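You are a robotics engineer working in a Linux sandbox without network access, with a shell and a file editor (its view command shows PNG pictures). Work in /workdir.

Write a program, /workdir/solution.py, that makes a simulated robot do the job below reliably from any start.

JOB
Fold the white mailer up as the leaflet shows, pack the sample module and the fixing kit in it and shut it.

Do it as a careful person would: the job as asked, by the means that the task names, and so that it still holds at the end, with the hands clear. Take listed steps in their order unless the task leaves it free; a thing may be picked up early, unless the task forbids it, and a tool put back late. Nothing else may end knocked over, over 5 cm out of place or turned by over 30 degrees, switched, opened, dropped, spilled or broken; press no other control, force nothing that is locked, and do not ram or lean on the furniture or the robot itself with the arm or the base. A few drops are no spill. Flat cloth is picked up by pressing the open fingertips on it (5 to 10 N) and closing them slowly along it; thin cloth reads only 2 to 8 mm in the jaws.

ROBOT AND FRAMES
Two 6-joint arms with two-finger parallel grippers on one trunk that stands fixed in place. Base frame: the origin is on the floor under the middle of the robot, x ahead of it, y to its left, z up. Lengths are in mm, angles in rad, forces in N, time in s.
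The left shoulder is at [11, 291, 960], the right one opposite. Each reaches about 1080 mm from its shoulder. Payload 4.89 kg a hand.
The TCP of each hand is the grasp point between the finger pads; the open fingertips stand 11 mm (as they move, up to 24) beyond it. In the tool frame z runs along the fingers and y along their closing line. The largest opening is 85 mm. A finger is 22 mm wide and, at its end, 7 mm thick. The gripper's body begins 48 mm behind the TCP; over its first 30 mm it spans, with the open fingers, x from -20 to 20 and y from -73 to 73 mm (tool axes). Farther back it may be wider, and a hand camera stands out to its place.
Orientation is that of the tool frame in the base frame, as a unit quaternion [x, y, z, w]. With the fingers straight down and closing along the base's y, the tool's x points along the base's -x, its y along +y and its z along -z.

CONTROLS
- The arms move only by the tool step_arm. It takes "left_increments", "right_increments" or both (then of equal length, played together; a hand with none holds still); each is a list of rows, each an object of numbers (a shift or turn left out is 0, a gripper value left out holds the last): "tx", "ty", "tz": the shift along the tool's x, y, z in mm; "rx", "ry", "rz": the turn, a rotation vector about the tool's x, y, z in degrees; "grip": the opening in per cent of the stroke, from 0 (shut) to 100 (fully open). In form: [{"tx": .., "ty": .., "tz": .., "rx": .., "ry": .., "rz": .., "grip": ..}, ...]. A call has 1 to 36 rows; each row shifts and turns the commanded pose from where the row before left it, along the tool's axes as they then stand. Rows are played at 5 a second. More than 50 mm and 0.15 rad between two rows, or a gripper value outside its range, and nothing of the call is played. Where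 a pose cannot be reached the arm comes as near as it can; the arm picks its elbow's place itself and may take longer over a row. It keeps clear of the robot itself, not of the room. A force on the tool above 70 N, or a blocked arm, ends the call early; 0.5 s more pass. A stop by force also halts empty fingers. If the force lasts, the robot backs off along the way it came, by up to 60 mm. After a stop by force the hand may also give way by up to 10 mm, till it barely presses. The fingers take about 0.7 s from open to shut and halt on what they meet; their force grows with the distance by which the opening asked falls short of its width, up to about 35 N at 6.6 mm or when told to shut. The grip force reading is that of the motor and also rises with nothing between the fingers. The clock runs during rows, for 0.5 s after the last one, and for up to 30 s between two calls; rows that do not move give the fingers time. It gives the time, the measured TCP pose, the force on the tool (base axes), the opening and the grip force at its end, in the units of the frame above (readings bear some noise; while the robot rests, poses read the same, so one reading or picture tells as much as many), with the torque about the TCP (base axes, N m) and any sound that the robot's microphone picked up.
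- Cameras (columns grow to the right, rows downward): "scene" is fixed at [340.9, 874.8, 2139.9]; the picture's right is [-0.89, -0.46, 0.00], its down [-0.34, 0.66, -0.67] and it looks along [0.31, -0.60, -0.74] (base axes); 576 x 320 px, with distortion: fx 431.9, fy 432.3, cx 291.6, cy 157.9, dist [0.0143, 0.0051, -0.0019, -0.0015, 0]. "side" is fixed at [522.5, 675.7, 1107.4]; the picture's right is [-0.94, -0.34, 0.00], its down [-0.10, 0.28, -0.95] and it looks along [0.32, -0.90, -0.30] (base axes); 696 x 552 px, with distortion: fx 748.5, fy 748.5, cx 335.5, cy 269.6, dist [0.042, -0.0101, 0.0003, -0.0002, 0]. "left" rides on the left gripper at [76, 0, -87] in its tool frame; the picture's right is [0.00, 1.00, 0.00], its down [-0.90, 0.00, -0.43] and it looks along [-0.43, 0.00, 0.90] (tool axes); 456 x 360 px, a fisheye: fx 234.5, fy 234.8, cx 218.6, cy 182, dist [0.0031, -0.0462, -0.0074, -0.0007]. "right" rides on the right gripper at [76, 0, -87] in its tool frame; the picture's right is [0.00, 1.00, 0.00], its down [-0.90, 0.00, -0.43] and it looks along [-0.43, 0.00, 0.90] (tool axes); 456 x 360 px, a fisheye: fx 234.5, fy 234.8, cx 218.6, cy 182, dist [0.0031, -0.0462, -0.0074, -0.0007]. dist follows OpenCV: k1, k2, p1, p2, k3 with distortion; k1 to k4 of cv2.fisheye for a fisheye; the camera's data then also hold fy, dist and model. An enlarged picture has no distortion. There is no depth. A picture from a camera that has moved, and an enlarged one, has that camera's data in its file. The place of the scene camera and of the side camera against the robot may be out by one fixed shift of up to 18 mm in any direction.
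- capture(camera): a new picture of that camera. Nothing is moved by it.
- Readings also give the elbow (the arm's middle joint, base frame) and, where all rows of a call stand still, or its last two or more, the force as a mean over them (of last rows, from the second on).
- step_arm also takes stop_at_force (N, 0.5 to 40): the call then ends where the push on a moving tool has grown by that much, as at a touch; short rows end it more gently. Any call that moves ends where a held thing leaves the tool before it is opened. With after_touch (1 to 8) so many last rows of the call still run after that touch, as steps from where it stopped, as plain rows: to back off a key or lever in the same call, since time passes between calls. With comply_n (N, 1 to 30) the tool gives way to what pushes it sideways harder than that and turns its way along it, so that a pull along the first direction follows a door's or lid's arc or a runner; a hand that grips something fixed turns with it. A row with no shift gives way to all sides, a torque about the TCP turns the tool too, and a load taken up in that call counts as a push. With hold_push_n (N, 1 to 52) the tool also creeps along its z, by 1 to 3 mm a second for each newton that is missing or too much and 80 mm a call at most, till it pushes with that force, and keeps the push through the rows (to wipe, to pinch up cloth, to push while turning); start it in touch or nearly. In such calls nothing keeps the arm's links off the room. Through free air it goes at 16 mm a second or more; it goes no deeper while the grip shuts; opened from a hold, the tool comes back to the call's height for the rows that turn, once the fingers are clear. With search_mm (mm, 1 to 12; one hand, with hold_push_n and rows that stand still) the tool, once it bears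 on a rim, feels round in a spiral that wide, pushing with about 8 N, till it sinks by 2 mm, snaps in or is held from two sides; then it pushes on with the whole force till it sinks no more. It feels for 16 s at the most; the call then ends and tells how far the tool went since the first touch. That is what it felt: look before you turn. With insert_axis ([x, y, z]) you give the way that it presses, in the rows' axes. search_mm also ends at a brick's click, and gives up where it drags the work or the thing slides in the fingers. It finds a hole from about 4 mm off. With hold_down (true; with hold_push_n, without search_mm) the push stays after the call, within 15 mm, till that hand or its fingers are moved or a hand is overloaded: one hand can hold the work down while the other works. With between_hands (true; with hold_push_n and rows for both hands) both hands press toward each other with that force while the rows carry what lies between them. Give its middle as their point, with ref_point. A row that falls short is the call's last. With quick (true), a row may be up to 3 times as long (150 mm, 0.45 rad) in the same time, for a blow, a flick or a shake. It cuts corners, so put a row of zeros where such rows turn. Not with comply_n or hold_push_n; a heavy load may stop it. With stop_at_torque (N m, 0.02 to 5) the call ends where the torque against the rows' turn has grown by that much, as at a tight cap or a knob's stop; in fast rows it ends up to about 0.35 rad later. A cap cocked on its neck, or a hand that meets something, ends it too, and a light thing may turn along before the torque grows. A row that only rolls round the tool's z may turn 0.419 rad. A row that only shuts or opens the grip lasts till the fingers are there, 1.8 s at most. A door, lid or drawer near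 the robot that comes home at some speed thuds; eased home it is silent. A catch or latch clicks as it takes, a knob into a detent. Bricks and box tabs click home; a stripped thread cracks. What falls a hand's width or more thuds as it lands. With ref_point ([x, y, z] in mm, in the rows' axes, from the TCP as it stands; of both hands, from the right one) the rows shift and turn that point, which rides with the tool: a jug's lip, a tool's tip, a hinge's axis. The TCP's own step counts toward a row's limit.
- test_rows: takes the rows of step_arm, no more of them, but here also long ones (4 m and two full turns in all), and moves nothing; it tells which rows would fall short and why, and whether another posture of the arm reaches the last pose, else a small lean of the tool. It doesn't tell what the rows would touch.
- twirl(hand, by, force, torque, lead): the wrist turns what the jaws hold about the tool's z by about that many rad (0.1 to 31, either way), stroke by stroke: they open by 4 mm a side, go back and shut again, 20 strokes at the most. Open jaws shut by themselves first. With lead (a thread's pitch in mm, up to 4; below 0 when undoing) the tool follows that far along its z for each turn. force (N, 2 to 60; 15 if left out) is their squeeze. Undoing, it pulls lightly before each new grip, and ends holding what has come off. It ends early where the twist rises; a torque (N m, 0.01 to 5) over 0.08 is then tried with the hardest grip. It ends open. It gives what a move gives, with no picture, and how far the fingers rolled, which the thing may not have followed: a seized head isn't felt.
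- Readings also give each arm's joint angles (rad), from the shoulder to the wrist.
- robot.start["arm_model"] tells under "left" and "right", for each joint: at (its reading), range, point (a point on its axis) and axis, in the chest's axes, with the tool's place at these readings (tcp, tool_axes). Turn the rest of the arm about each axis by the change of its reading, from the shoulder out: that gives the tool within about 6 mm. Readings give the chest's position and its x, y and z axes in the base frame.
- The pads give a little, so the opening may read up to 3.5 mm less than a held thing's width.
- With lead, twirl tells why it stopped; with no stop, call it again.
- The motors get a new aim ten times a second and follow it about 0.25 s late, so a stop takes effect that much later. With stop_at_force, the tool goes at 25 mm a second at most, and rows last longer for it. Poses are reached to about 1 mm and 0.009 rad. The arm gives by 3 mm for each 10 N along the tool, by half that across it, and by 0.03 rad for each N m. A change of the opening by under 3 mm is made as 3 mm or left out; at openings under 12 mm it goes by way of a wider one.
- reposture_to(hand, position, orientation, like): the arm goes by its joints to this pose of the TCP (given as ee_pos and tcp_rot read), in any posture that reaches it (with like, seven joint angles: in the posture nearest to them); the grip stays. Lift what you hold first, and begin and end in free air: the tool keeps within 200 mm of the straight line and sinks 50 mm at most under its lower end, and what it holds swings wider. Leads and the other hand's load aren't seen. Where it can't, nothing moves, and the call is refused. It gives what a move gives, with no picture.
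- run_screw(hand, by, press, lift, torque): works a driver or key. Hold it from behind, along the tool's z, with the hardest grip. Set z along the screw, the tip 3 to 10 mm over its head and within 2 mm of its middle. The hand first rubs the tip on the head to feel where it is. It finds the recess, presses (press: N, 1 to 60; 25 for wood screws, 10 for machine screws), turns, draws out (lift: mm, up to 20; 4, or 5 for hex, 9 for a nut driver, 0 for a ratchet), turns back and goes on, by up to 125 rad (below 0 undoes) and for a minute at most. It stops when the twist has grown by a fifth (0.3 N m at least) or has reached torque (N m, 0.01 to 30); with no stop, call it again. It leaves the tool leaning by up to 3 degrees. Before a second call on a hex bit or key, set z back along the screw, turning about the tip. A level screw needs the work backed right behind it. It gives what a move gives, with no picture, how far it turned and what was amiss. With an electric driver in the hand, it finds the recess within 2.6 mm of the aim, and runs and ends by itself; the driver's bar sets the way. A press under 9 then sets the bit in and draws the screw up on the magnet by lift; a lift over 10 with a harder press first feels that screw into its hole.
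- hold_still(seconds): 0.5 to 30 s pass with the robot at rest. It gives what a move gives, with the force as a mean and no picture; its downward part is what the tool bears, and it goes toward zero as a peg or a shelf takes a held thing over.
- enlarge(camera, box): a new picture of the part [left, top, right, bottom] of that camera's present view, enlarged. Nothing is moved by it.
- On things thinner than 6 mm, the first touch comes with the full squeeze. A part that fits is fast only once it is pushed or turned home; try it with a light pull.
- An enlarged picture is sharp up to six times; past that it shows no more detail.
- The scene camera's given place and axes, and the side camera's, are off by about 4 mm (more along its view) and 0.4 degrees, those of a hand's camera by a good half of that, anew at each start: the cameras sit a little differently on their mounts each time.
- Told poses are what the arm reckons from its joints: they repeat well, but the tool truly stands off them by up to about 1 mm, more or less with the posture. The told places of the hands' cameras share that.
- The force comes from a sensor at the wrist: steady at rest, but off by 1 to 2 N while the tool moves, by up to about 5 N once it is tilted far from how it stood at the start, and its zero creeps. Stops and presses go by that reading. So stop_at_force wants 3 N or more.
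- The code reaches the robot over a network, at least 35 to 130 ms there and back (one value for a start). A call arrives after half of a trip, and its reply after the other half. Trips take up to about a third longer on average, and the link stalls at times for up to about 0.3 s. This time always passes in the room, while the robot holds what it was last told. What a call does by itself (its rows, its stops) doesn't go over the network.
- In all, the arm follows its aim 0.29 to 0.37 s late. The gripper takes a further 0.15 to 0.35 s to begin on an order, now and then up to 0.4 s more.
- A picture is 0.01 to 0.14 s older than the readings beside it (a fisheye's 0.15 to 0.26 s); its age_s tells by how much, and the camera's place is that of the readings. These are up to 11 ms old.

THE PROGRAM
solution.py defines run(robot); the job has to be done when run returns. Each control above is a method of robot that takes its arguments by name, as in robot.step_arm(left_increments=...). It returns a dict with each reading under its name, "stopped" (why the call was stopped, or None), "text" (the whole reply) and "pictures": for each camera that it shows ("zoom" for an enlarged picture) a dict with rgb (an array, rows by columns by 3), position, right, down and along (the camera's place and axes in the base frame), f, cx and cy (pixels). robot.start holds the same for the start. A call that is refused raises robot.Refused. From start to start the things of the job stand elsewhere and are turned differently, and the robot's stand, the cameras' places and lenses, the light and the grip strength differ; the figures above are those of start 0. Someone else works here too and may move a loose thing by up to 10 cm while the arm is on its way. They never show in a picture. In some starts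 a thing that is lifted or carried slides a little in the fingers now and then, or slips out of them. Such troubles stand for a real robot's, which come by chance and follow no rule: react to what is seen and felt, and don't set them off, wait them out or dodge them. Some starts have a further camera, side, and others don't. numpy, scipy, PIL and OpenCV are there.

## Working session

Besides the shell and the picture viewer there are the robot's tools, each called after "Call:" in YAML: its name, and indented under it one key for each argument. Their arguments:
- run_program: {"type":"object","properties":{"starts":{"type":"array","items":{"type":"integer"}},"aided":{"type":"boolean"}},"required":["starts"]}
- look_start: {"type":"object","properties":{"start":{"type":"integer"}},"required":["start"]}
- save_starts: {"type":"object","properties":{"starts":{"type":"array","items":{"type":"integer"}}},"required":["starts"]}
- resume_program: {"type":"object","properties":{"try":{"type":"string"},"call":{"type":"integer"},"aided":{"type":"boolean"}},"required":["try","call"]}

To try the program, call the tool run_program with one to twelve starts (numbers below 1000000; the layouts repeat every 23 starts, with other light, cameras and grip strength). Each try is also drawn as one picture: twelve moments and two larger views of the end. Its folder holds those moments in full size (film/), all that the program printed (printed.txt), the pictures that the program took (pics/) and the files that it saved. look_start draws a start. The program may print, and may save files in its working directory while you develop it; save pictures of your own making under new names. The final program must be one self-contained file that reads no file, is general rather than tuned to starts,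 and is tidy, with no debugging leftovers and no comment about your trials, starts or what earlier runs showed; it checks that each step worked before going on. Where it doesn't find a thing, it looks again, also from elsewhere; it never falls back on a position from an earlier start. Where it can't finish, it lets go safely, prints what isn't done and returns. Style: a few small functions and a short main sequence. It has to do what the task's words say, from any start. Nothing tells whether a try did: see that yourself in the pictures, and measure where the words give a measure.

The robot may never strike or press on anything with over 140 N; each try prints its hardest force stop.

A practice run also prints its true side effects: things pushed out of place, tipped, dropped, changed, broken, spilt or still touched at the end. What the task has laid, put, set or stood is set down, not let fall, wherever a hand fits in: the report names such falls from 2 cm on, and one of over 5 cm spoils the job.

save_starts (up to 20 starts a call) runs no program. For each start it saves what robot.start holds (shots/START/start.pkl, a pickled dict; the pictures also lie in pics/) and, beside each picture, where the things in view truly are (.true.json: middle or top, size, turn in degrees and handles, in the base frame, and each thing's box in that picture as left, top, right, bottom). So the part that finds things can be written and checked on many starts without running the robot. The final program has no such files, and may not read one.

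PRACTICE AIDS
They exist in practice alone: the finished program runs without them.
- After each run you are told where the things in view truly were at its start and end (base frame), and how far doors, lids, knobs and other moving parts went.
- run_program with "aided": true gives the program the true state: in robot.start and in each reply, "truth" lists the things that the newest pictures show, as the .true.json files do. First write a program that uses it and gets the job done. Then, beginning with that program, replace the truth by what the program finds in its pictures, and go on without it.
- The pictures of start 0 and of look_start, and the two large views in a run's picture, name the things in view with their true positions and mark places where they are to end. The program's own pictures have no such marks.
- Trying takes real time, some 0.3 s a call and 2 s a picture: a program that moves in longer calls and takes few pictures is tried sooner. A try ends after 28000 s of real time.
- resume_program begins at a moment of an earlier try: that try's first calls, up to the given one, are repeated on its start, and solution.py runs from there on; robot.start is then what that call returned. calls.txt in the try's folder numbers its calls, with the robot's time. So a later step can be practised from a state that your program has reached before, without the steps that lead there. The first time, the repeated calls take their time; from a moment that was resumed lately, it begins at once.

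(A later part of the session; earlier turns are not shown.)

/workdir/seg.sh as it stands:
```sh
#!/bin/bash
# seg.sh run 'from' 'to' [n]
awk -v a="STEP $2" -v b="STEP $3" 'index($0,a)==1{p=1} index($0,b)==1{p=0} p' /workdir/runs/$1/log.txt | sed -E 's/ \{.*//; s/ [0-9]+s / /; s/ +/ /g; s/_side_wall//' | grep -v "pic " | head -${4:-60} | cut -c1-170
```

```bash
cd /workdir && cat model.py; cat fake.py; ls tmp runs | head -150
```

```text
"""Offline geometry: arm kinematics, gripper shapes, blank panels, distances and drawings."""
import numpy as np, pickle, cv2
from scipy.spatial.transform import Rotation as Rot
AM = pickle.load(open('/workdir/shots/0/start.pkl', 'rb'))['arm_model']
CH = np.array([0, 0, 960.]); J = [0, 1, 3, 4, 5, 6]
def rv(w):
    t = np.linalg.norm(w)
    if t < 1e-12: return np.eye(3)
    k = w / t; K = np.array([[0, -k[2], k[1]], [k[2], 0, -k[0]], [-k[1], k[0], 0]])
    return np.eye(3) + np.sin(t) * K + (1 - np.cos(t)) * K @ K
def fk(h, q):
    m = AM[h]; R = np.eye(3); t = np.zeros(3); pts = []; axs = []
    for j, a in zip(J, q):
        p = np.array(m['point'][j]); ax = np.array(m['axis'][j])
        pts.append(R @ p + t + CH); axs.append(R @ ax)
        Q = rv(ax * (a - m['at'][j])); t = t + R @ (p - Q @ p); R = R @ Q
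    return R @ np.array(m['tcp']) + t + CH, R @ np.array(m['tool_axes']).T, np.array(pts), np.array(axs)
Q0 = {h: np.array(AM[h]['at'])[J] for h in AM}
LIM = {h: np.array(AM[h]['range'])[J] for h in AM}
def ik(h, p, R, q=None, it=60):
    q = (Q0[h] if q is None else q).copy()
    for _ in range(it):
        p1, R1, P, A = fk(h, q)
        e = np.r_[(p - p1) / 300, Rot.from_matrix(R @ R1.T).as_rotvec()]
        if np.linalg.norm(e) < 2e-4: break
        Jm = np.vstack([np.cross(A, p1 - P).T / 300, A.T])
        d = Jm.T @ np.linalg.solve(Jm @ Jm.T + 1e-4 * np.eye(6), e)
        q = np.clip(q + d * min(1, .3 / np.abs(d).max()), LIM[h][:, 0], LIM[h][:, 1])
    return q, np.linalg.norm(e) * 300
def margin(h, q):
    """smallest distance (deg) to a joint limit or a singular posture, and its name"""
    m = {f'j{i+1}': min(q[i] - LIM[h][i, 0], LIM[h][i, 1] - q[i]) for i in range(6)}
    m['wrist'] = min(abs(q[4]), np.pi - abs(q[4]))
    k = min(m, key=m.get); return np.degrees(m[k]), k
def tipz(w): return -77.5 + np.sqrt(57.5**2 - (w / 2 - 5.7)**2) + 44.5
def bar(a, b, hx, r):
    a = np.array([0, *a]); b = np.array([0, *b]); L = np.linalg.norm(b - a); z = (b - a) / L
    return (a + b) / 2, np.column_stack([[1, 0, 0], np.cross(z, [1, 0, 0]), z]), np.array([hx, r, L / 2 + r * .7])
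def aab(x, y, z):
    lo = np.array([x[0], y[0], z[0]], float); hi = np.array([x[1], y[1], z[1]], float)
    return (lo + hi) / 2, np.eye(3), abs(hi - lo) / 2
def gripper(w):
    T = tipz(w); S = {}
    ang = .8 * (1 - w / 85)
    drv = (30.6 + 31.5 * np.cos(ang) + 4.1 * np.sin(ang), -83.5 + 31.5 * np.sin(ang) - 4.1 * np.cos(ang))
    for s, n in ((1, '+'), (-1, '-')):
        S['pad' + n] = aab((-11, 11), (s * w / 2, s * (w / 2 + 7)), (T - 37.5, T))
        S['finger' + n] = aab((-7.5, 7.5), (s * (w / 2 + 7), s * (w / 2 + 13.5)), (T - 44, T - 6))
        fo = (s * (w / 2 + 25.5), T - 51); sp = (s * (w / 2 + 7.5), T - 44.5)
        S['heel' + n] = bar(sp, fo, 13.5, 6)
        S['coupler' + n] = bar(fo, (s * drv[0], drv[1]), 13.5, 6)
        S['link' + n] = bar(sp, (s * 13.2, -77.5), 19.5, 6)
        S['driver' + n] = bar((s * 30.6, -83.5), (s * drv[0], drv[1]), 8, 7)
    S['palm'] = aab((-15, 15), (-22, 22), (-70, -50)); S['palm2'] = aab((-18, 18), (-42, 42), (-100, -70))
    S['camera'] = aab((62, 106), (-14, 14), (-125, -82)); S['bracket'] = aab((35, 70), (-6, 6), (-128, -108))
    S['block'] = aab((-55, -32), (-15, 15), (-127, -84))
    return S
def _boxpts(hs, step=6):
    g = [np.linspace(-h, h, max(2, int(2 * h / step) + 1)) for h in hs]
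    P = np.stack(np.meshgrid(*g, indexing='ij'), -1).reshape(-1, 3)
    return P[(np.abs(np.abs(P) - hs) < 1e-6).any(1)]
class Box:
    def __init__(s, n, c, R, h): s.n, s.c, s.R, s.h = n, c, R, h; s.rad = np.linalg.norm(h)
    def pts(s): return s.c + _boxpts(s.h) @ s.R.T
    def sdf(s, P):
        d = np.abs((P - s.c) @ s.R) - s.h
        return np.linalg.norm(np.maximum(d, 0), axis=1) + np.minimum(d.max(1), 0)
    def faces(s):
        F = []
        for i in range(3):
            j, k = (i + 1) % 3, (i + 2) % 3
            for sg in (1, -1):
                F.append(np.array([s.c + s.R[:, i] * sg * s.h[i] + s.R[:, j] * a * s.h[j] + s.R[:, k] * b * s.h[k] for a, b in ((1, 1), (1, -1), (-1, -1), (-1, 1))]))
        return F
class Cyl:
    def __init__(s, n, a, b, r):
        s.n, s.r = n, r; s.c = (a + b) / 2; s.L = np.linalg.norm(b - a) / 2; z = (b - a) / (2 * s.L); s.rad = np.hypot(s.L, r)
        x = np.cross(z, [.3, .5, .81]); x /= np.linalg.norm(x); s.R = np.column_stack([x, np.cross(z, x), z])
    def pts(s):
        t = np.linspace(0, 2 * np.pi, 20, endpoint=False); z = np.linspace(-s.L, s.L, int(s.L / 7) + 2)
        P = [[s.r * np.cos(a), s.r * np.sin(a), b] for a in t for b in z] + [[0, 0, s.L], [0, 0, -s.L]]
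        return s.c + np.array(P) @ s.R.T
    def sdf(s, P):
        L = (P - s.c) @ s.R; d = np.column_stack([np.hypot(L[:, 0], L[:, 1]) - s.r, np.abs(L[:, 2]) - s.L])
        return np.linalg.norm(np.maximum(d, 0), axis=1) + np.minimum(d.max(1), 0)
    def faces(s):
        t = np.linspace(0, 2 * np.pi, 13); ring = lambda z: s.c + np.column_stack([s.r * np.cos(t), s.r * np.sin(t), z + 0 * t]) @ s.R.T
        zs = np.linspace(-s.L, s.L, int(s.L / 40) + 2); F = [ring(s.L), ring(-s.L)]
        for z0, z1 in zip(zs, zs[1:]):
            a, b = ring(z0), ring(z1); F += [np.array([a[i], a[i + 1], b[i + 1], b[i]]) for i in range(12)]
        return F
class Panel:
    def __init__(s, n, o, R, poly):
        s.n, s.o, s.R, s.poly = n, o, R, np.array(poly, float)
        a, b = s.poly, np.roll(s.poly, -1, 0)
        if np.sum(a[:, 0] * b[:, 1] - a[:, 1] * b[:, 0]) < 0: s.poly = s.poly[::-1]
        m = s.poly.mean(0); s.c = o + R[:, :2] @ m; s.rad = np.linalg.norm(s.poly - m, axis=1).max() + 2
    def d2(s, Q):
        a = s.poly; e = np.roll(a, -1, 0) - a; w = Q[:, None] - a
        t = np.clip((w * e).sum(2) / (e * e).sum(1), 0, 1)
        d = np.linalg.norm(w - t[..., None] * e, axis=2).min(1)
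        return np.where((e[:, 0] * w[..., 1] - e[:, 1] * w[..., 0] >= 0).all(1), -d, d)
    def sdf(s, P):
        L = (P - s.o) @ s.R; d = np.column_stack([s.d2(L[:, :2]), np.abs(L[:, 2]) - 1.4])
        return np.linalg.norm(np.maximum(d, 0), axis=1) + np.minimum(d.max(1), 0)
    def pts(s):
        E = np.vstack([np.linspace(a, b, int(np.linalg.norm(b - a) / 3) + 2) for a, b in zip(s.poly, np.roll(s.poly, -1, 0))])
        return np.vstack([s.o + E @ s.R[:, :2].T + k * s.R[:, 2] for k in (-1.4, 1.4)])
    def faces(s):
        m = s.poly.mean(0); return [s.o + np.array([m, a, b]) @ s.R[:, :2].T for a, b in zip(s.poly, np.roll(s.poly, -1, 0))]
def hand(h, p, R, w, q=None):
    B = [Box(n, p + R @ c, R @ Q, hs) for n, (c, Q, hs) in gripper(w).items()]
    z = R[:, 2]; B += [Cyl('body', p - 100 * z, p - 195 * z, 38)]
    if q is not None:
        _, _, P, A = fk(h, q); wc = p - 242 * z
        a5 = (wc - P[4]) / np.linalg.norm(wc - P[4]); a4 = (P[4] - P[3]) / np.linalg.norm(P[4] - P[3])
        B += [Cyl('wrist3', p - 190 * z, p - 298 * z, 41), Cyl('wrist2', wc, P[4] - 58 * a5, 41), Cyl('wrist1', P[4], P[3] - 58 * a4, 41),
              Cyl('forearm', P[2], P[3], 44), Cyl('upper', P[1], P[2] + 131 * a4, 56), Cyl('elbow', P[2] - 50 * a4, P[2] + 190 * a4, 60)]
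    return B
EAR = [(95, 56), (139.5, 56), (143.5, 60.5), (143.5, 100), (119, 114), (95, 116)]
WING = [(87, 121.5), (96, 122.5), (105, 126), (116, 133), (126, 143), (135, 154), (142.7, 166), (142.7, 197.5), (87, 217)]
def _defs():
    rect = lambda a, b, c, d: [(a, c), (b, c), (b, d), (a, d)]
    D = {'base': (None, None, None, rect(-98, 98, -54, 54)),
         'F': ('base', (0, -54), (-1, 0), rect(-95, 95, -118.5, -54)), 'B': ('base', (0, 54), (1, 0), rect(-95, 95, 54, 119.1)),
         'L': ('B', (0, 119.1), (1, 0), rect(-87.5, 87.5, 119.1, 223.7)),
         'T': ('L', (0, 223.7), (1, 0), [(-82.5, 223.7), (82.5, 223.7), (82.5, 262), (76, 276), (62, 282.5), (-62, 282.5), (-76, 276), (-82.5, 262)])}
    for s, n in ((1, 'r'), (-1, 'l')):
        m = lambda P, t=1: [(s * a, t * b) for a, b in P]
        D[n + 'o'] = ('base', (s * 98.2, 0), (0, -s), m(rect(98.2, 163.3, -55, 55)))
        D[n + 't'] = (n + 'o', (s * 163.3, 0), (0, -s), m(rect(163.3, 170.1, -51, 51)))
        D[n + 'i'] = (n + 't', (s * 170.1, 0), (0, -s), m([(170.1, -51), (232.3, -48.3), (235.3, -38), (235.3, 38), (232.3, 48.3), (170.1, 51)]))
        D[n + 'fe'] = ('F', (s * 94.9, 0), (0, -s), m(EAR, -1)); D[n + 'be'] = ('B', (s * 94.9, 0), (0, -s), m(EAR))
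        D[n + 'w'] = ('L', (s * 87, 0), (0, -s), m(WING))
    return D
DEFS = _defs()
def blank(C, yaw, ang):
    y = np.radians(yaw); T = {'base': (np.array([C[0], C[1], 741.5]), rv(np.array([0, 0, y])))}; out = []
    for n, (par, pt, ax, poly) in DEFS.items():
        if par:
            o, R = T[par]; p = np.array([*pt, 0.]); Q = rv(np.array([*ax, 0.]) * np.radians(ang.get(n, 0)))
            T[n] = (o + R @ (p - Q @ p), R @ Q)
        out.append(Panel(n, *T[n], poly))
    return out
def dist(A, B, skip=(), cap=40):
    best = (cap, '', '')
    for a in A:
        for b in B:
            if np.linalg.norm(a.c - b.c) - a.rad - b.rad > best[0] or any(a.n.startswith(x) and (y == '*' or b.n == y) for x, y in skip): continue
            for o in (a, b):
                if not hasattr(o, 'P'): o.P = o.pts()
            d = min(b.sdf(a.P).min(), a.sdf(b.P).min())
            if d < best[0]: best = (round(float(d), 1), a.n, b.n)
    return best
def floor(A, skip=('pad',), edge=560):
    best = (99, '')
    for a in A:
        if a.n.startswith(skip): continue
        P = a.P if hasattr(a, 'P') else a.pts(); P = P[P[:, 0] > edge]
        if len(P) and P[:, 2].min() - 740 < best[0]: best = (round(float(P[:, 2].min() - 740), 1), a.n)
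    return best
def draw(groups, C, az, el, span=300, size=420, label=''):
    a, e = np.radians([az, el]); f = -np.array([np.cos(a) * np.cos(e), np.sin(a) * np.cos(e), np.sin(e)])
    r = np.array([-np.sin(a), np.cos(a), 0]); d = np.cross(f, r); im = np.full((size, size, 3), (70, 100, 30), np.uint8); F = []
    for G, col in groups:
        for o in G: F += [(f @ P.mean(0), P, col, o) for P in o.faces()]
    for _, P, col, o in sorted(F, key=lambda x: -x[0]):
        n = np.cross(P[1] - P[0], P[2] - P[0]); n /= np.linalg.norm(n) + 1e-9; k = .55 + .45 * abs(n @ (f * .8 + r * .45 + d * .4))
        Q = (np.column_stack([(P - C) @ r, (P - C) @ d]) * size / span + size / 2).round().astype(np.int32)
        cv2.fillConvexPoly(im, Q, [min(255, int(c * k)) for c in col])
        if isinstance(o, Panel): cv2.line(im, tuple(map(int, Q[1])), tuple(map(int, Q[2])), (0, 0, 0), 1)
    cv2.putText(im, label, (4, 14), 0, .45, (0, 255, 255), 1)
    return im
"""Runs solution.py on kinematics alone: reach, joint margins, hand-hand and hand-table distances."""
import sys, pickle, numpy as np
import model as M
from scipy.spatial.transform import Rotation as Rot
class Fake:
    class Refused(Exception): pass
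    def __init__(s, start=24, edge=605):
        d = pickle.load(open(f'/workdir/shots/{start}/start.pkl', 'rb')); s.edge = edge; s.clock = 0; s.n = 0
        s.q = {h: np.array(d[h + '_joint angles'])[M.J] for h in ('left', 'right')}; s.w = {h: 85. for h in s.q}
        s.pose = {h: M.fk(h, s.q[h])[:2] for h in s.q}; s.start = s.reply(); s.log = []; s.reset()
    def reset(s): s.worst = dict(err=(0,), joint=(999,), hands=(99,), table=(99,), dq=(0,))
    def reply(s, **kw):
        r = dict(stopped=None, text='', clock=s.clock, pictures={}, **kw)
        for h, (p, R) in s.pose.items():
            r[h + '_ee_pos'] = p.copy(); r[h + '_tcp_rot'] = Rot.from_matrix(R).as_quat(); r[h + '_ft_force'] = [0, 0, 20]
            r[h + '_grip_width'] = max(s.w[h], 2.8)
        return r
    def shapes(s, h): return M.hand(h, *s.pose[h], s.w[h], s.q[h])
    def step_arm(s, left_increments=None, right_increments=None, **kw):
        rows = {h: r for h, r in (('left', left_increments), ('right', right_increments)) if r}; s.n += 1
        W = s.worst
        for i in range(len(next(iter(rows.values())))):
            for h, rs in rows.items():
                r = rs[i]; p, R = s.pose[h]; t = np.array([r[k] for k in ('tx', 'ty', 'tz')]); w = np.radians([r[k] for k in ('rx', 'ry', 'rz')])
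                assert np.linalg.norm(t) <= 50 and np.linalg.norm(w) <= .15, (t, w)
                s.pose[h] = (p + R @ t, R @ M.rv(w)); s.w[h] = r.get('grip', s.w[h] / .85) * .85
                q, e = M.ik(h, *s.pose[h], s.q[h]); W['dq'] = max(W['dq'], (round(np.degrees(abs(q - s.q[h]).max())), h[0])); s.q[h] = q
                m = M.margin(h, q); W['err'] = max(W['err'], (round(e), h[0])); W['joint'] = min(W['joint'], (round(m[0]), m[1], h[0]))
                W['table'] = min(W['table'], M.floor(s.shapes(h), ('pad', 'finger'), s.edge) + (h[0],))
            W['hands'] = min(W['hands'], M.dist(s.shapes('left'), s.shapes('right'), cap=60))
            s.clock += .2; s.log.append({h: (*s.pose[h], s.w[h], s.q[h]) for h in s.q})
        s.clock += .6
        return s.reply()
    def report(s, tag):
        W = s.worst; flags = []
        if W['err'][0] > 1: flags.append(f"ERR{W['err']}")
        if W['joint'][0] < 20: flags.append(f"joint{W['joint']}")
        if W['dq'][0] > 18: flags.append(f"dq{W['dq']}")
        if W['hands'][0] < 40: flags.append(f"hands{W['hands']}")
        if W['table'][0] < 15: flags.append(f"table{W['table']}")
        if flags: print(f'{s.clock:.0f}s row{len(s.log)} {tag}', *flags)
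        s.reset()
def load(robot, *files):
    G = {}; exec(''.join(open('/workdir/src/' + f).read() for f in files), G)
    G['local'] = lambda *a: ''
    G['note'] = lambda arms, tag, hand=None: robot.report(tag)
    return G
runs:
003_start15
004_start1
005_start1
006_start1
006_start24
008_start1
008_start24
008_start47
009_start1
009_start24
010_start1
010_start24
010_start47
011_start1
011_start24
011_start47
012_start24
013_start24
013_start47
013_start70
014_start24
015_start24
016_start24
016_start47
016_start70
017_start24
018_start24
019_start24
020_start24
021_start24
022_start24
023_start24
024_start24
025_start24
026_start24
027_start24
028_start24
029_start24
030_start24
031_start24
032_start24
033_start24
034_start24
035_start24
036_start24
037_start24
038_start0
038_start13
038_start15
038_start22
038_start3
038_start4

tmp:
a.png
b.png
c1.py
end.png
endpic.py
f1.py
f2.py
f3.py
f4.py
f5.py
geo.py
h1.py
h2.py
hands.png
ids.py
k1.py
log565.pkl
log605.pkl
log630.pkl
m_scene.png
m_side.png
mont.py
o1.txt
o2.txt
ov.py
p1.py
p2.py
scenes.png
truth.py
v1.py
v2.py
v3.py
```

```bash
cd /workdir && ./seg.sh 038_start0 "locking the right" "zz" 40; echo ======; ./seg.sh 038_start4 "locking the right" "leaning" 60; ls runs/038_start4 runs/038_start4/film; ls pics start0 start0/pics exp | head -60
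```

```text
STEP locking the right wall
#292 hold_for:663 l F=0,0,0 w=2.7 z=16 F=90 rfe=85 rbe=88 
#293 hold_for:669 r F=1,-1,-1 w=0.0 z=169 
#294 right_back_wall:721 r F=1,-1,0 w=0.0 z=114 
#295 right_back_wall:722 r F=2,-1,0 w=0.0 z=120 B=92 L=10 lo=40 ro=40 lbe=88 rw=5 
#296 right_back_wall:723 r F=1,0,-1 w=0.0 z=169 B=89 L=8 lbe=84 
#297 roll:736 r F=1,-1,0 w=0.0 z=54 
#298 roll:737 r F=2,-8,1 w=50.5 z=89 B=83 ro=62 rt=7 ri=7 rfe=88 rw=14 box(708,-58,744;-89,1) 
#299 roll:738 r F=1,-3,2 w=48.6 z=82 B=75 ro=90 rt=42 ri=13 rfe=90 lbe=83 rbe=93 rw=9 box(708,-60,743;-90,1) 
#300 roll:739 r F=1,0,3 w=49.8 z=36 rt=59 ri=78 rbe=94 
#301 roll:740 r F=1,0,1 w=31.5 z=17 rt=51 ri=105 rbe=89 STOP stopped in row 6 (right hand): the held thing left the tool; stopped in row 6 (right hand): the held thing le
#302 roll:740 r F=3,0,2 w=31.5 z=17 
#303 roll:741 r F=1,3,-2 w=20.5 z=18 ri=116 box(707,-62,743;-90,0) 
#304 roll:742 r F=2,3,-4 w=16.3 z=20 rt=53 ri=118 
#305 roll:743 r F=2,-2,-3 w=11.8 z=19 B=77 ri=123 
#306 roll:744 r F=1,2,-1 w=30.0 z=23 rt=41 ri=118 
#307 roll:746 r F=1,-1,0 w=29.6 z=95 L=6 ro=51 rt=31 ri=69 rfe=86 box(707,-60,742;-90,0) 
#308 roll:747 r F=1,0,0 w=0.0 z=95 
#309 roll:748 r F=0,0,1 w=0.0 z=72 ro=49 rt=35 ri=82 
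#310 roll:749 r F=-4,1,23 w=0.0 z=70 rbe=93 
#311 roll:750 r F=1,0,-1 w=0.0 z=139 rt=31 ri=69 
PRINT Trouble with locking the right wall: the side wall's tabs did not click home
#312 withdraw:222 r F=0,0,0 w=0.0 z=144 B=78 
#313 withdraw:223 r F=0,0,0 w=0.0 z=270 rbe=88 
#314 withdraw:224 r F=1,0,0 w=0.0 z=290 
#315 hold_for:663 l F=0,1,0 w=2.7 z=16 
#316 hold_for:669 r F=1,-1,0 w=0.0 z=170 
#317 right_back_wall:721 r F=0,0,0 w=0.0 z=114 
#318 right_back_wall:722 r F=5,-1,3 w=0.0 z=122 F=93 B=88 rfe=88 rw=6 box(706,-61,744;-91,3) 
#319 right_back_wall:723 r F=1,0,-1 w=0.0 z=170 F=90 L=8 rfe=86 box(707,-60,742;-90,0) 
#320 roll:736 r F=1,0,0 w=0.0 z=55 
#321 roll:737 r F=0,0,0 w=48.3 z=88 B=87 rw=9 
#322 roll:738 r F=1,-1,0 w=48.3 z=83 ro=54 rt=33 ri=75 
#323 roll:739 r F=2,-1,5 w=53.6 z=39 L=4 ro=67 rt=41 rfe=88 rbe=138 
#324 roll:740 r F=-2,-10,25 w=52.1 z=30 ro=56 rt=70 ri=46 rbe=96 
#325 roll:741 r F=0,-4,14 w=52.8 z=29 ro=53 rt=63 ri=54 rbe=84 
#326 roll:742 r F=2,-3,6 w=52.8 z=28 rt=58 ri=60 
#327 roll:743 r F=2,-2,8 w=52.8 z=28 ro=51 
#328 roll:744 r F=2,-4,7 w=52.4 z=28 
#329 roll:746 r F=0,-1,0 w=31.5 z=94 rt=35 ri=66 rfe=86 STOP stopped in row 2 (right hand): the held thing left the tool; stopped in row 2 (right hand): the held thing le
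======
STEP locking the right wall
#212 hold_for:663 l F=0,0,0 w=2.7 z=14 F=90 
#213 hold_for:669 r F=0,-1,0 w=0.0 z=168 
#214 right_back_wall:721 r F=0,-1,1 w=0.0 z=114 rbe=87 
#215 right_back_wall:722 r F=2,-1,2 w=0.0 z=119 F=92 B=93 ro=41 rfe=87 lbe=88 rw=10 
#216 right_back_wall:723 r F=0,-1,0 w=0.0 z=168 F=90 B=87 rfe=86 lbe=84 
#217 roll:736 r F=0,0,1 w=0.0 z=54 
#218 roll:737 r F=0,-2,1 w=48.3 z=88 ro=78 rt=3 rfe=89 rw=1 
#219 roll:738 r F=-1,-3,2 w=48.3 z=81 ro=90 rt=46 ri=12 rbe=90 
#220 roll:739 r F=0,0,3 w=48.3 z=36 rt=99 ri=28 box(706,-60,741;-90,0) 
#221 roll:740 r F=0,-1,3 w=30.9 z=15 ri=58 
#222 roll:741 r F=0,1,-1 w=20.1 z=18 rt=81 ri=87 
#223 roll:742 r F=0,1,-3 w=14.1 z=20 rt=71 ri=104 box(706,-61,743;-90,1) 
#224 roll:743 r F=0,-3,-1 w=9.6 z=19 rt=76 box(706,-59,742;-90,0) 
#225 roll:744 r F=0,-1,0 w=30.0 z=21 rt=79 ri=100 
#226 roll:746 r F=-1,0,0 w=30.0 z=94 
#227 roll:747 r F=0,0,0 w=0.0 z=94 
#228 roll:748 r F=0,0,0 w=0.0 z=72 
#229 roll:749 r F=-6,0,22 w=0.0 z=66 rt=95 ri=86 heard: click, click
#230 roll:750 r F=0,-1,0 w=0.0 z=140 
STEP locking the left wall
#231 take_front_wall:634 r F=0,-1,1 w=60.3 z=76 
#232 take_front_wall:635 r F=0,-1,1 w=60.3 z=22 
#233 take_front_wall:636 r F=-1,-1,1 w=2.7 z=15 
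#234 let_go:643 l F=0,0,0 w=44.1 z=17 
#235 let_go:644 l F=1,1,-1 w=0.0 z=209 
#236 hold_for:669 l F=1,1,0 w=0.0 z=170 
#237 roll:736 l F=1,1,0 w=0.0 z=55 
#238 roll:737 l F=1,1,1 w=48.0 z=87 lo=78 lt=3 li=3 lbe=88 
#239 roll:738 l F=1,3,1 w=48.0 z=82 lo=90 lt=46 li=12 lfe=90 lbe=90 
#240 roll:739 l F=0,0,2 w=48.0 z=36 lt=99 li=29 
#241 roll:740 l F=0,-1,2 w=31.5 z=14 li=57 
#242 roll:741 l F=0,-4,-1 w=19.5 z=17 lt=80 li=89 
#243 roll:742 l F=0,-2,-4 w=13.5 z=20 lt=70 li=105 
#244 roll:743 l F=0,0,0 w=11.1 z=19 lt=77 li=102 
#245 roll:744 l F=0,0,0 w=29.7 z=21 lt=80 li=99 
#246 roll:746 l F=0,0,0 w=29.7 z=94 
#247 roll:747 l F=0,0,-1 w=0.0 z=94 
#248 roll:748 l F=0,0,0 w=0.0 z=72 heard: click, click
#249 roll:749 l F=-6,1,24 w=0.0 z=66 lt=94 li=86 
#250 roll:750 l F=0,0,0 w=0.0 z=138 B=89 
runs/038_start4:
calls.txt
film
film.png
log.txt
pics
printed.txt
solution.py
truth.jsonl

runs/038_start4/film:
00_0s.png
01_26s.png
02_52s.png
03_82s.png
04_104s.png
05_130s.png
06_168s.png
07_208s.png
08_260s.png
09_347s.png
10_432s.png
11_520s.png
exp:
e1.py
e10.py
e11.py
e12.py
e13.py
e14.py
e15.py
e16.py
e17.py
e18.py
e2.py
e3.py
e4.py
e5.py
e6.py
e7.py
e8.py
e9.py

pics:

start0:
pics

start0/pics:
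000_left.json
000_left.png
000_right.json
000_right.png
000_scene.json
000_scene.png
000_side.json
000_side.png
```

```bash
cd /workdir && ./seg.sh 038_start3 "locking the right" "zz" 90; echo ======; ./seg.sh 038_start22 "locking the right" "zz" 70
```

```text
STEP locking the right wall
#212 hold_for:663 l F=0,0,-1 w=2.7 z=15 F=90 B=76 
#213 hold_for:669 r F=1,2,0 w=0.0 z=169 
#214 right_back_wall:721 r F=2,2,0 w=0.0 z=113 rbe=83 
#215 right_back_wall:722 r F=4,2,1 w=0.0 z=119 F=92 B=93 ro=40 lbe=88 rbe=88 rw=7 box(757,-59,743;-90,2) 
#216 right_back_wall:723 r F=2,2,0 w=0.0 z=169 F=90 B=88 L=6 lbe=86 rbe=83 box(757,-59,742;-90,0) 
#217 roll:736 r F=2,2,1 w=0.0 z=54 
#218 roll:737 r F=2,1,2 w=48.1 z=87 B=86 ro=77 rt=3 rfe=88 rbe=88 rw=1 
#219 roll:738 r F=1,-1,1 w=48.1 z=82 ro=90 rt=44 ri=13 rfe=90 rbe=90 
#220 roll:739 r F=0,1,3 w=48.3 z=36 rt=99 ri=30 
#221 roll:740 r F=0,2,2 w=31.5 z=14 ri=58 
#222 roll:741 r F=1,4,-1 w=19.5 z=17 rt=80 ri=89 box(757,-61,742;-90,0) 
#223 roll:742 r F=0,4,-3 w=12.8 z=20 rt=70 ri=106 
#224 roll:743 r F=0,2,-2 w=9.2 z=19 ri=109 
#225 roll:744 r F=0,1,0 w=30.0 z=21 rt=78 ri=102 box(757,-59,742;-90,0) 
#226 roll:746 r F=0,1,0 w=30.0 z=94 
#227 roll:747 r F=0,1,0 w=0.0 z=94 
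#228 roll:748 r F=0,0,1 w=0.0 z=71 
#229 roll:749 r F=-6,2,21 w=0.0 z=67 rt=94 ri=86 heard: click, click
#230 roll:750 r F=1,1,0 w=0.0 z=140 B=88 
STEP locking the left wall
#231 take_front_wall:634 r F=1,1,1 w=60.1 z=76 
#232 take_front_wall:635 r F=0,2,1 w=60.1 z=22 
#233 take_front_wall:636 r F=-1,1,1 w=3.1 z=15 
#234 let_go:643 l F=-1,0,-1 w=44.1 z=18 
#235 let_go:644 l F=-2,-3,-4 w=0.0 z=209 
#236 hold_for:669 l F=-1,-3,-4 w=0.0 z=170 
#237 roll:736 l F=-1,-4,-5 w=0.0 z=54 
#238 roll:737 l F=-2,3,-3 w=50.8 z=90 lo=65 lt=5 li=6 lfe=88 lw=24 box(759,-63,742;-91,1) 
#239 roll:738 l F=-4,2,2 w=51.2 z=85 lo=84 lt=24 li=13 lbe=89 lw=139 
#240 roll:739 l F=-3,7,19 w=50.8 z=47 lo=90 lt=89 li=11 lfe=90 lw=137 box(759,-61,742;-91,0) 
#241 roll:740 l F=0,0,25 w=44.7 z=30 lt=99 li=62 
#242 roll:741 l F=2,-13,16 w=44.7 z=30 li=64 lw=136 box(759,-59,742;-91,0) 
#243 roll:742 l F=0,-14,8 w=44.7 z=30 box(758,-57,742;-90,0) 
#244 roll:743 l F=-2,-13,12 w=44.7 z=30 
#245 roll:744 l F=0,-10,10 w=44.7 z=30 
#246 roll:746 l F=0,1,0 w=30.9 z=95 lo=69 lt=66 li=38 lfe=88 lbe=87 lw=98 box(758,-58,745;-90,2) STOP stopped in row 2 (left hand): the held thing left the tool; stopped 
#247 roll:746 l F=0,0,0 w=30.9 z=95 
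#248 roll:747 l F=0,0,0 w=0.0 z=95 lo=66 lw=85 
#249 roll:748 l F=-1,1,2 w=0.0 z=72 lo=64 lt=72 li=41 lw=82 
#250 roll:749 l F=-6,4,23 w=0.0 z=66 lt=70 li=44 lfe=91 lbe=93 lw=84 box(758,-59,742;-90,0) 
#251 roll:750 l F=0,1,0 w=0.0 z=139 L=-2 li=40 lfe=87 lw=78 box(758,-58,746;-90,2) 
PRINT Trouble with locking the left wall: the side wall's tabs did not click home
#252 withdraw:222 l F=0,1,0 w=0.0 z=144 
#253 withdraw:223 l F=-1,1,0 w=0.0 z=270 
#254 withdraw:224 l F=0,1,0 w=0.0 z=290 lbe=86 
#255 hold_for:663 r F=0,2,0 w=2.7 z=16 
#256 hold_for:669 l F=-2,-2,-5 w=0.0 z=170 
#257 roll:736 l F=-2,-3,-5 w=0.0 z=55 lo=60 
#258 roll:737 l F=-2,-3,-5 w=47.7 z=89 rt=93 
#259 roll:738 l F=-2,1,1 w=48.1 z=83 lo=69 lt=74 li=38 lw=98 box(758,-59,743;-90,1) 
#260 roll:739 l F=-10,12,29 w=54.0 z=52 lo=91 lt=59 li=59 lfe=114 lbe=116 lw=117 
#261 roll:740 l F=-5,0,39 w=35.3 z=38 F=88 lo=89 lt=92 li=55 lfe=89 lbe=89 
PRINT Trouble with locking the left wall: the left hand did not get to where it was sent
#262 withdraw:222 l F=-6,-2,36 w=60.1 z=43 lt=88 li=44 lw=119 
#263 withdraw:223 l F=0,0,0 w=56.1 z=247 L=-1 lfe=87 lw=84 
PRINT Drawing the left hand back: the left hand did not get to where it was sent
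#264 hold_for:663 r F=0,1,0 w=2.7 z=16 
#265 hold_for:669 l F=-1,-3,-5 w=0.0 z=171 li=41 lbe=86 
#266 roll:736 l F=-2,-3,-5 w=0.0 z=56 lt=66 
#267 roll:737 l F=-2,-3,-5 w=48.1 z=90 lo=64 lw=81 
#268 roll:738 l F=-2,0,-2 w=48.1 z=83 lw=88 
#269 roll:739 l F=-8,2,25 w=52.1 z=52 lo=68 li=46 lbe=112 lw=94 
#270 roll:740 l F=-12,-8,49 w=35.9 z=44 lo=59 lt=55 li=61 lbe=91 
PRINT Trouble with locking the left wall: the left hand did not get to where it was sent
#271 withdraw:222 l F=-12,-6,42 w=60.5 z=46 lo=54 lt=58 li=58 lbe=83 box(759,-58,744;-91,3) 
#272 withdraw:223 l F=0,0,0 w=56.5 z=242 L=1 lw=84 box(758,-58,743;-90,1) 
PRINT Drawing the left hand back: the left hand did not get to where it was sent
PRINT GAVE UP at locking the left wall
======
STEP locking the right wall
#271 hold_for:663 l F=-2,0,2 w=2.8 z=15 F=90 rbe=85 
#272 hold_for:669 r F=0,1,1 w=0.0 z=170 
#273 right_back_wall:721 r F=0,0,0 w=0.0 z=115 
#274 right_back_wall:722 r F=1,-1,1 w=0.0 z=120 B=92 ro=40 lbe=88 rbe=88 rw=4 
#275 right_back_wall:723 r F=0,1,1 w=0.0 z=168 B=86 L=10 lbe=85 rbe=85 
#276 roll:736 r F=0,1,1 w=0.0 z=54 
#277 roll:737 r F=0,0,1 w=48.4 z=88 ro=78 rt=3 rfe=88 rbe=87 rw=1 
#278 roll:738 r F=0,-1,2 w=48.4 z=82 ro=90 rt=46 ri=12 rfe=90 rbe=90 
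#279 roll:739 r F=0,0,2 w=48.4 z=36 rt=95 ri=34 
#280 roll:740 r F=1,1,2 w=29.2 z=14 rt=97 ri=61 
#281 roll:741 r F=0,1,0 w=18.0 z=18 rt=77 ri=102 
#282 roll:742 r F=0,1,-1 w=13.2 z=22 rt=78 ri=101 
#283 roll:743 r F=-1,0,3 w=9.6 z=21 rt=80 
#284 roll:744 r F=0,1,0 w=30.0 z=21 ri=99 heard: click, click
#285 roll:746 r F=0,1,0 w=30.0 z=94 L=6 
#286 roll:747 r F=0,0,0 w=0.0 z=94 
#287 roll:748 r F=0,0,0 w=0.0 z=71 
#288 roll:749 r F=-6,1,22 w=0.0 z=67 rt=94 ri=86 
#289 roll:750 r F=1,1,0 w=0.0 z=140 B=88 
STEP locking the left wall
#290 take_front_wall:634 r F=0,1,0 w=60.8 z=77 
#291 take_front_wall:635 r F=0,1,0 w=60.8 z=22 
#292 take_front_wall:636 r F=0,1,0 w=2.8 z=15 
#293 let_go:643 l F=0,0,0 w=44.0 z=18 
#294 let_go:644 l F=-1,2,-1 w=0.0 z=209 
#295 hold_for:669 l F=-1,2,1 w=0.0 z=169 
#296 roll:736 l F=-1,2,1 w=0.0 z=54 
#297 roll:737 l F=0,6,2 w=48.0 z=89 lo=77 lt=5 li=4 lfe=88 lbe=87 lw=60 
#298 roll:738 l F=-2,4,2 w=50.4 z=84 lo=90 lt=30 li=13 lfe=90 lbe=90 lw=164 box(708,-61,742;-91,0) 
#299 roll:739 l F=-4,6,21 w=48.8 z=48 lt=99 li=16 lw=150 
#300 roll:740 l F=-1,2,0 w=29.6 z=18 li=58 lw=146 STOP stopped in row 6 (left hand): the held thing left the tool; stopped in row 6 (left hand): the held thing left the t
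#301 roll:740 l F=-1,-1,1 w=32.4 z=16 lw=141 
#302 roll:741 l F=-2,-3,-2 w=19.2 z=18 lt=79 li=90 lw=130 box(708,-59,743;-90,1) 
#303 roll:742 l F=-2,0,-4 w=9.6 z=21 lt=71 li=110 lw=123 
#304 roll:743 l F=-2,1,1 w=9.6 z=21 lt=81 li=100 lw=125 box(708,-61,742;-91,0) heard: click, click
#305 roll:744 l F=-1,2,0 w=30.0 z=22 lw=127 
#306 roll:746 l F=0,0,-1 w=30.0 z=95 lw=117 
#307 roll:747 l F=-2,0,0 w=0.0 z=95 lw=101 
#308 roll:748 l F=-2,1,2 w=0.0 z=83 STOP stopped in row 1 (left hand): the force on the tool changed 
PRINT Trouble with locking the left wall: the inner wall has not stayed down
#309 withdraw:222 l F=-1,0,-1 w=0.0 z=88 
#310 withdraw:223 l F=0,0,0 w=0.0 z=270 
#311 withdraw:224 l F=0,0,0 w=0.0 z=292 
#312 hold_for:663 r F=0,1,1 w=2.8 z=15 
#313 hold_for:669 l F=-1,2,0 w=0.0 z=170 
#314 roll:736 l F=-2,2,1 w=0.0 z=56 
#315 roll:737 l F=-1,2,0 w=48.0 z=89 lw=86 
#316 roll:738 l F=-2,1,1 w=48.0 z=82 lw=122 
#317 roll:739 l F=-4,22,22 w=48.0 z=49 rt=93 lw=127 box(712,-68,743;-94,1) 
#318 roll:740 l F=-1,8,4 w=31.2 z=18 li=98 
#319 roll:741 l F=-2,3,0 w=17.2 z=19 lw=123 box(711,-65,743;-93,1) 
#320 roll:742 l F=-3,-2,-2 w=12.0 z=21 box(711,-62,745;-93,2) 
#321 roll:743 l F=-4,-2,0 w=11.6 z=21 
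#322 roll:744 l F=-1,4,0 w=30.4 z=22 lw=122 box(709,-63,744;-92,1) 
#323 roll:746 l F=-1,0,-1 w=30.4 z=95 lt=82 lw=112 box(708,-61,745;-91,2) 
#324 roll:747 l F=-2,0,0 w=0.0 z=96 lw=95 
#325 roll:748 l F=-1,1,0 w=0.0 z=79 lw=99 box(709,-62,742;-91,1) STOP stopped in row 1 (left hand): the force on the tool changed 
PRINT Trouble with locking the left wall: the inner wall has not stayed down
#326 withdraw:222 l F=0,1,-3 w=0.0 z=84 box(709,-61,744;-91,1) 
#327 withdraw:223 l F=0,-1,-1 w=0.0 z=271 L=11 box(708,-61,742;-91,0) 
#328 withdraw:224 l F=0,0,-1 w=0.0 z=289 
#329 hold_for:663 r F=1,1,-1 w=2.8 z=16 
#330 hold_for:669 l F=0,2,0 w=0.0 z=170 
#331 roll:736 l F=-2,1,0 w=0.0 z=55 
#332 roll:737 l F=-1,2,0 w=47.6 z=89 lw=86 
#333 roll:738 l F=-1,1,1 w=47.6 z=83 lw=126 
#334 roll:739 l F=-9,24,16 w=48.0 z=45 F=87 ri=88 lw=128 box(723,-76,746;-101,3) 
#335 roll:740 l F=-5,7,8 w=30.8 z=20 F=89 rt=90 ri=90 lw=124 box(716,-71,743;-98,2) 
#336 roll:741 l F=-6,-2,2 w=17.2 z=20 lw=119 box(716,-69,743;-98,2) 
```

```bash
cd /workdir && for s in 0 3 4 13 15 22; do echo "== $s"; grep -E "^STEP| (L|B|T|lw|rw)=" runs/038_start$s/log.txt | sed -E 's/ \{.*//; s/ [0-9]+s / /' | awk '/^STEP/{printf "\n%s: ", $0; next} {o=""; for(i=2;i<=NF;i++) if($i ~ /^(L|B|T|lw|rw)=/) o=o $i ","; printf "%s ", o}' | grep -E "=" | head -9 | cut -c1-260; done
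```

```text
== 0
STEP raising the back wall: B=120,L=13, L=12, B=145,L=8, B=153, B=90, 
STEP raising the front wall: B=87,T=-4, B=75,L=6, B=86,T=-1, 
STEP setting the box square: B=84, 
STEP folding the right ears in: B=74, 
STEP folding the left ears in: B=78, 
STEP locking the right wall: B=92,L=10,rw=5, B=89,L=8, B=83,rw=14, B=75,rw=9, B=77, L=6, B=78, B=88,rw=6, L=8, B=87,rw=9, L=4, L=8, B=88,L=4, B=86, B=85, 
== 3
STEP raising the back wall: B=121,L=12, B=144,L=6, B=150, B=88, 
STEP raising the front wall: T=-3, B=75,L=5, B=87,T=-2, 
STEP setting the box square: B=85, 
STEP folding the right ears in: B=76, 
STEP folding the left ears in: B=74,lw=10, 
STEP locking the right wall: B=76, B=93,rw=7, B=88,L=6, B=86,rw=1, B=88, 
STEP locking the left wall: lw=24, lw=139, lw=137, lw=136, lw=98, lw=85, lw=82, lw=84, L=-2,lw=78, lw=98, lw=117, lw=119, L=-1,lw=84, lw=81, lw=88, lw=94, L=1,lw=84, 
== 4
STEP raising the back wall: B=124,L=6, B=144,L=1, B=152, B=89, 
STEP raising the front wall: B=78, B=90, B=89, B=87, 
STEP folding the right ears in: B=85, B=75, 
STEP locking the right wall: B=93,rw=10, B=87, rw=1, 
STEP locking the left wall: B=89, 
STEP leaning the lid back: B=85,L=-46, B=89,L=-23, 
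STEP packing the sample module: L=-20, 
== 13
STEP raising the back wall: B=118,L=18, B=142,L=14, B=147, B=88, 
STEP raising the front wall: B=83,T=-5, B=73,L=11,T=-3, B=80, B=78,L=14, 
== 15
STEP raising the back wall: B=123,L=6, B=143,L=1, B=150, B=88, 
STEP raising the front wall: B=91,T=-2, B=79, B=90, B=87, 
STEP setting the box square: B=86, 
STEP folding the right ears in: B=84, B=75, 
STEP folding the left ears in: B=73, 
STEP locking the right wall: B=93,rw=10, B=87, rw=1, B=91,rw=13, rw=1, B=89, 
STEP leaning the lid back: B=85,L=-45, B=89,L=-22, 
STEP packing the sample module: L=-18, 
== 22
STEP raising the back wall: B=119,L=17, L=13, B=143,L=10, B=148, B=88, 
STEP raising the front wall: B=86,T=-5, B=74,L=8,T=-2, B=82,T=-1, 
STEP folding the right ears in: B=81, B=74, 
STEP folding the left ears in: B=72,lw=25, 
STEP raising the right wall: B=74, 
STEP locking the right wall: B=92,rw=4, B=86,L=10, rw=1, L=6, B=88, 
STEP locking the left wall: lw=60, lw=164, lw=150, lw=146, lw=141, lw=130, lw=123, lw=125, lw=127, lw=117, lw=101, lw=86, lw=122, lw=127, lw=123, lw=122, lw=112, lw=95, lw=99, L=11, lw=86, lw=126, lw=128, lw=124, lw=119, lw=122, lw=114, lw=98, lw=100, L=18,T=-
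```

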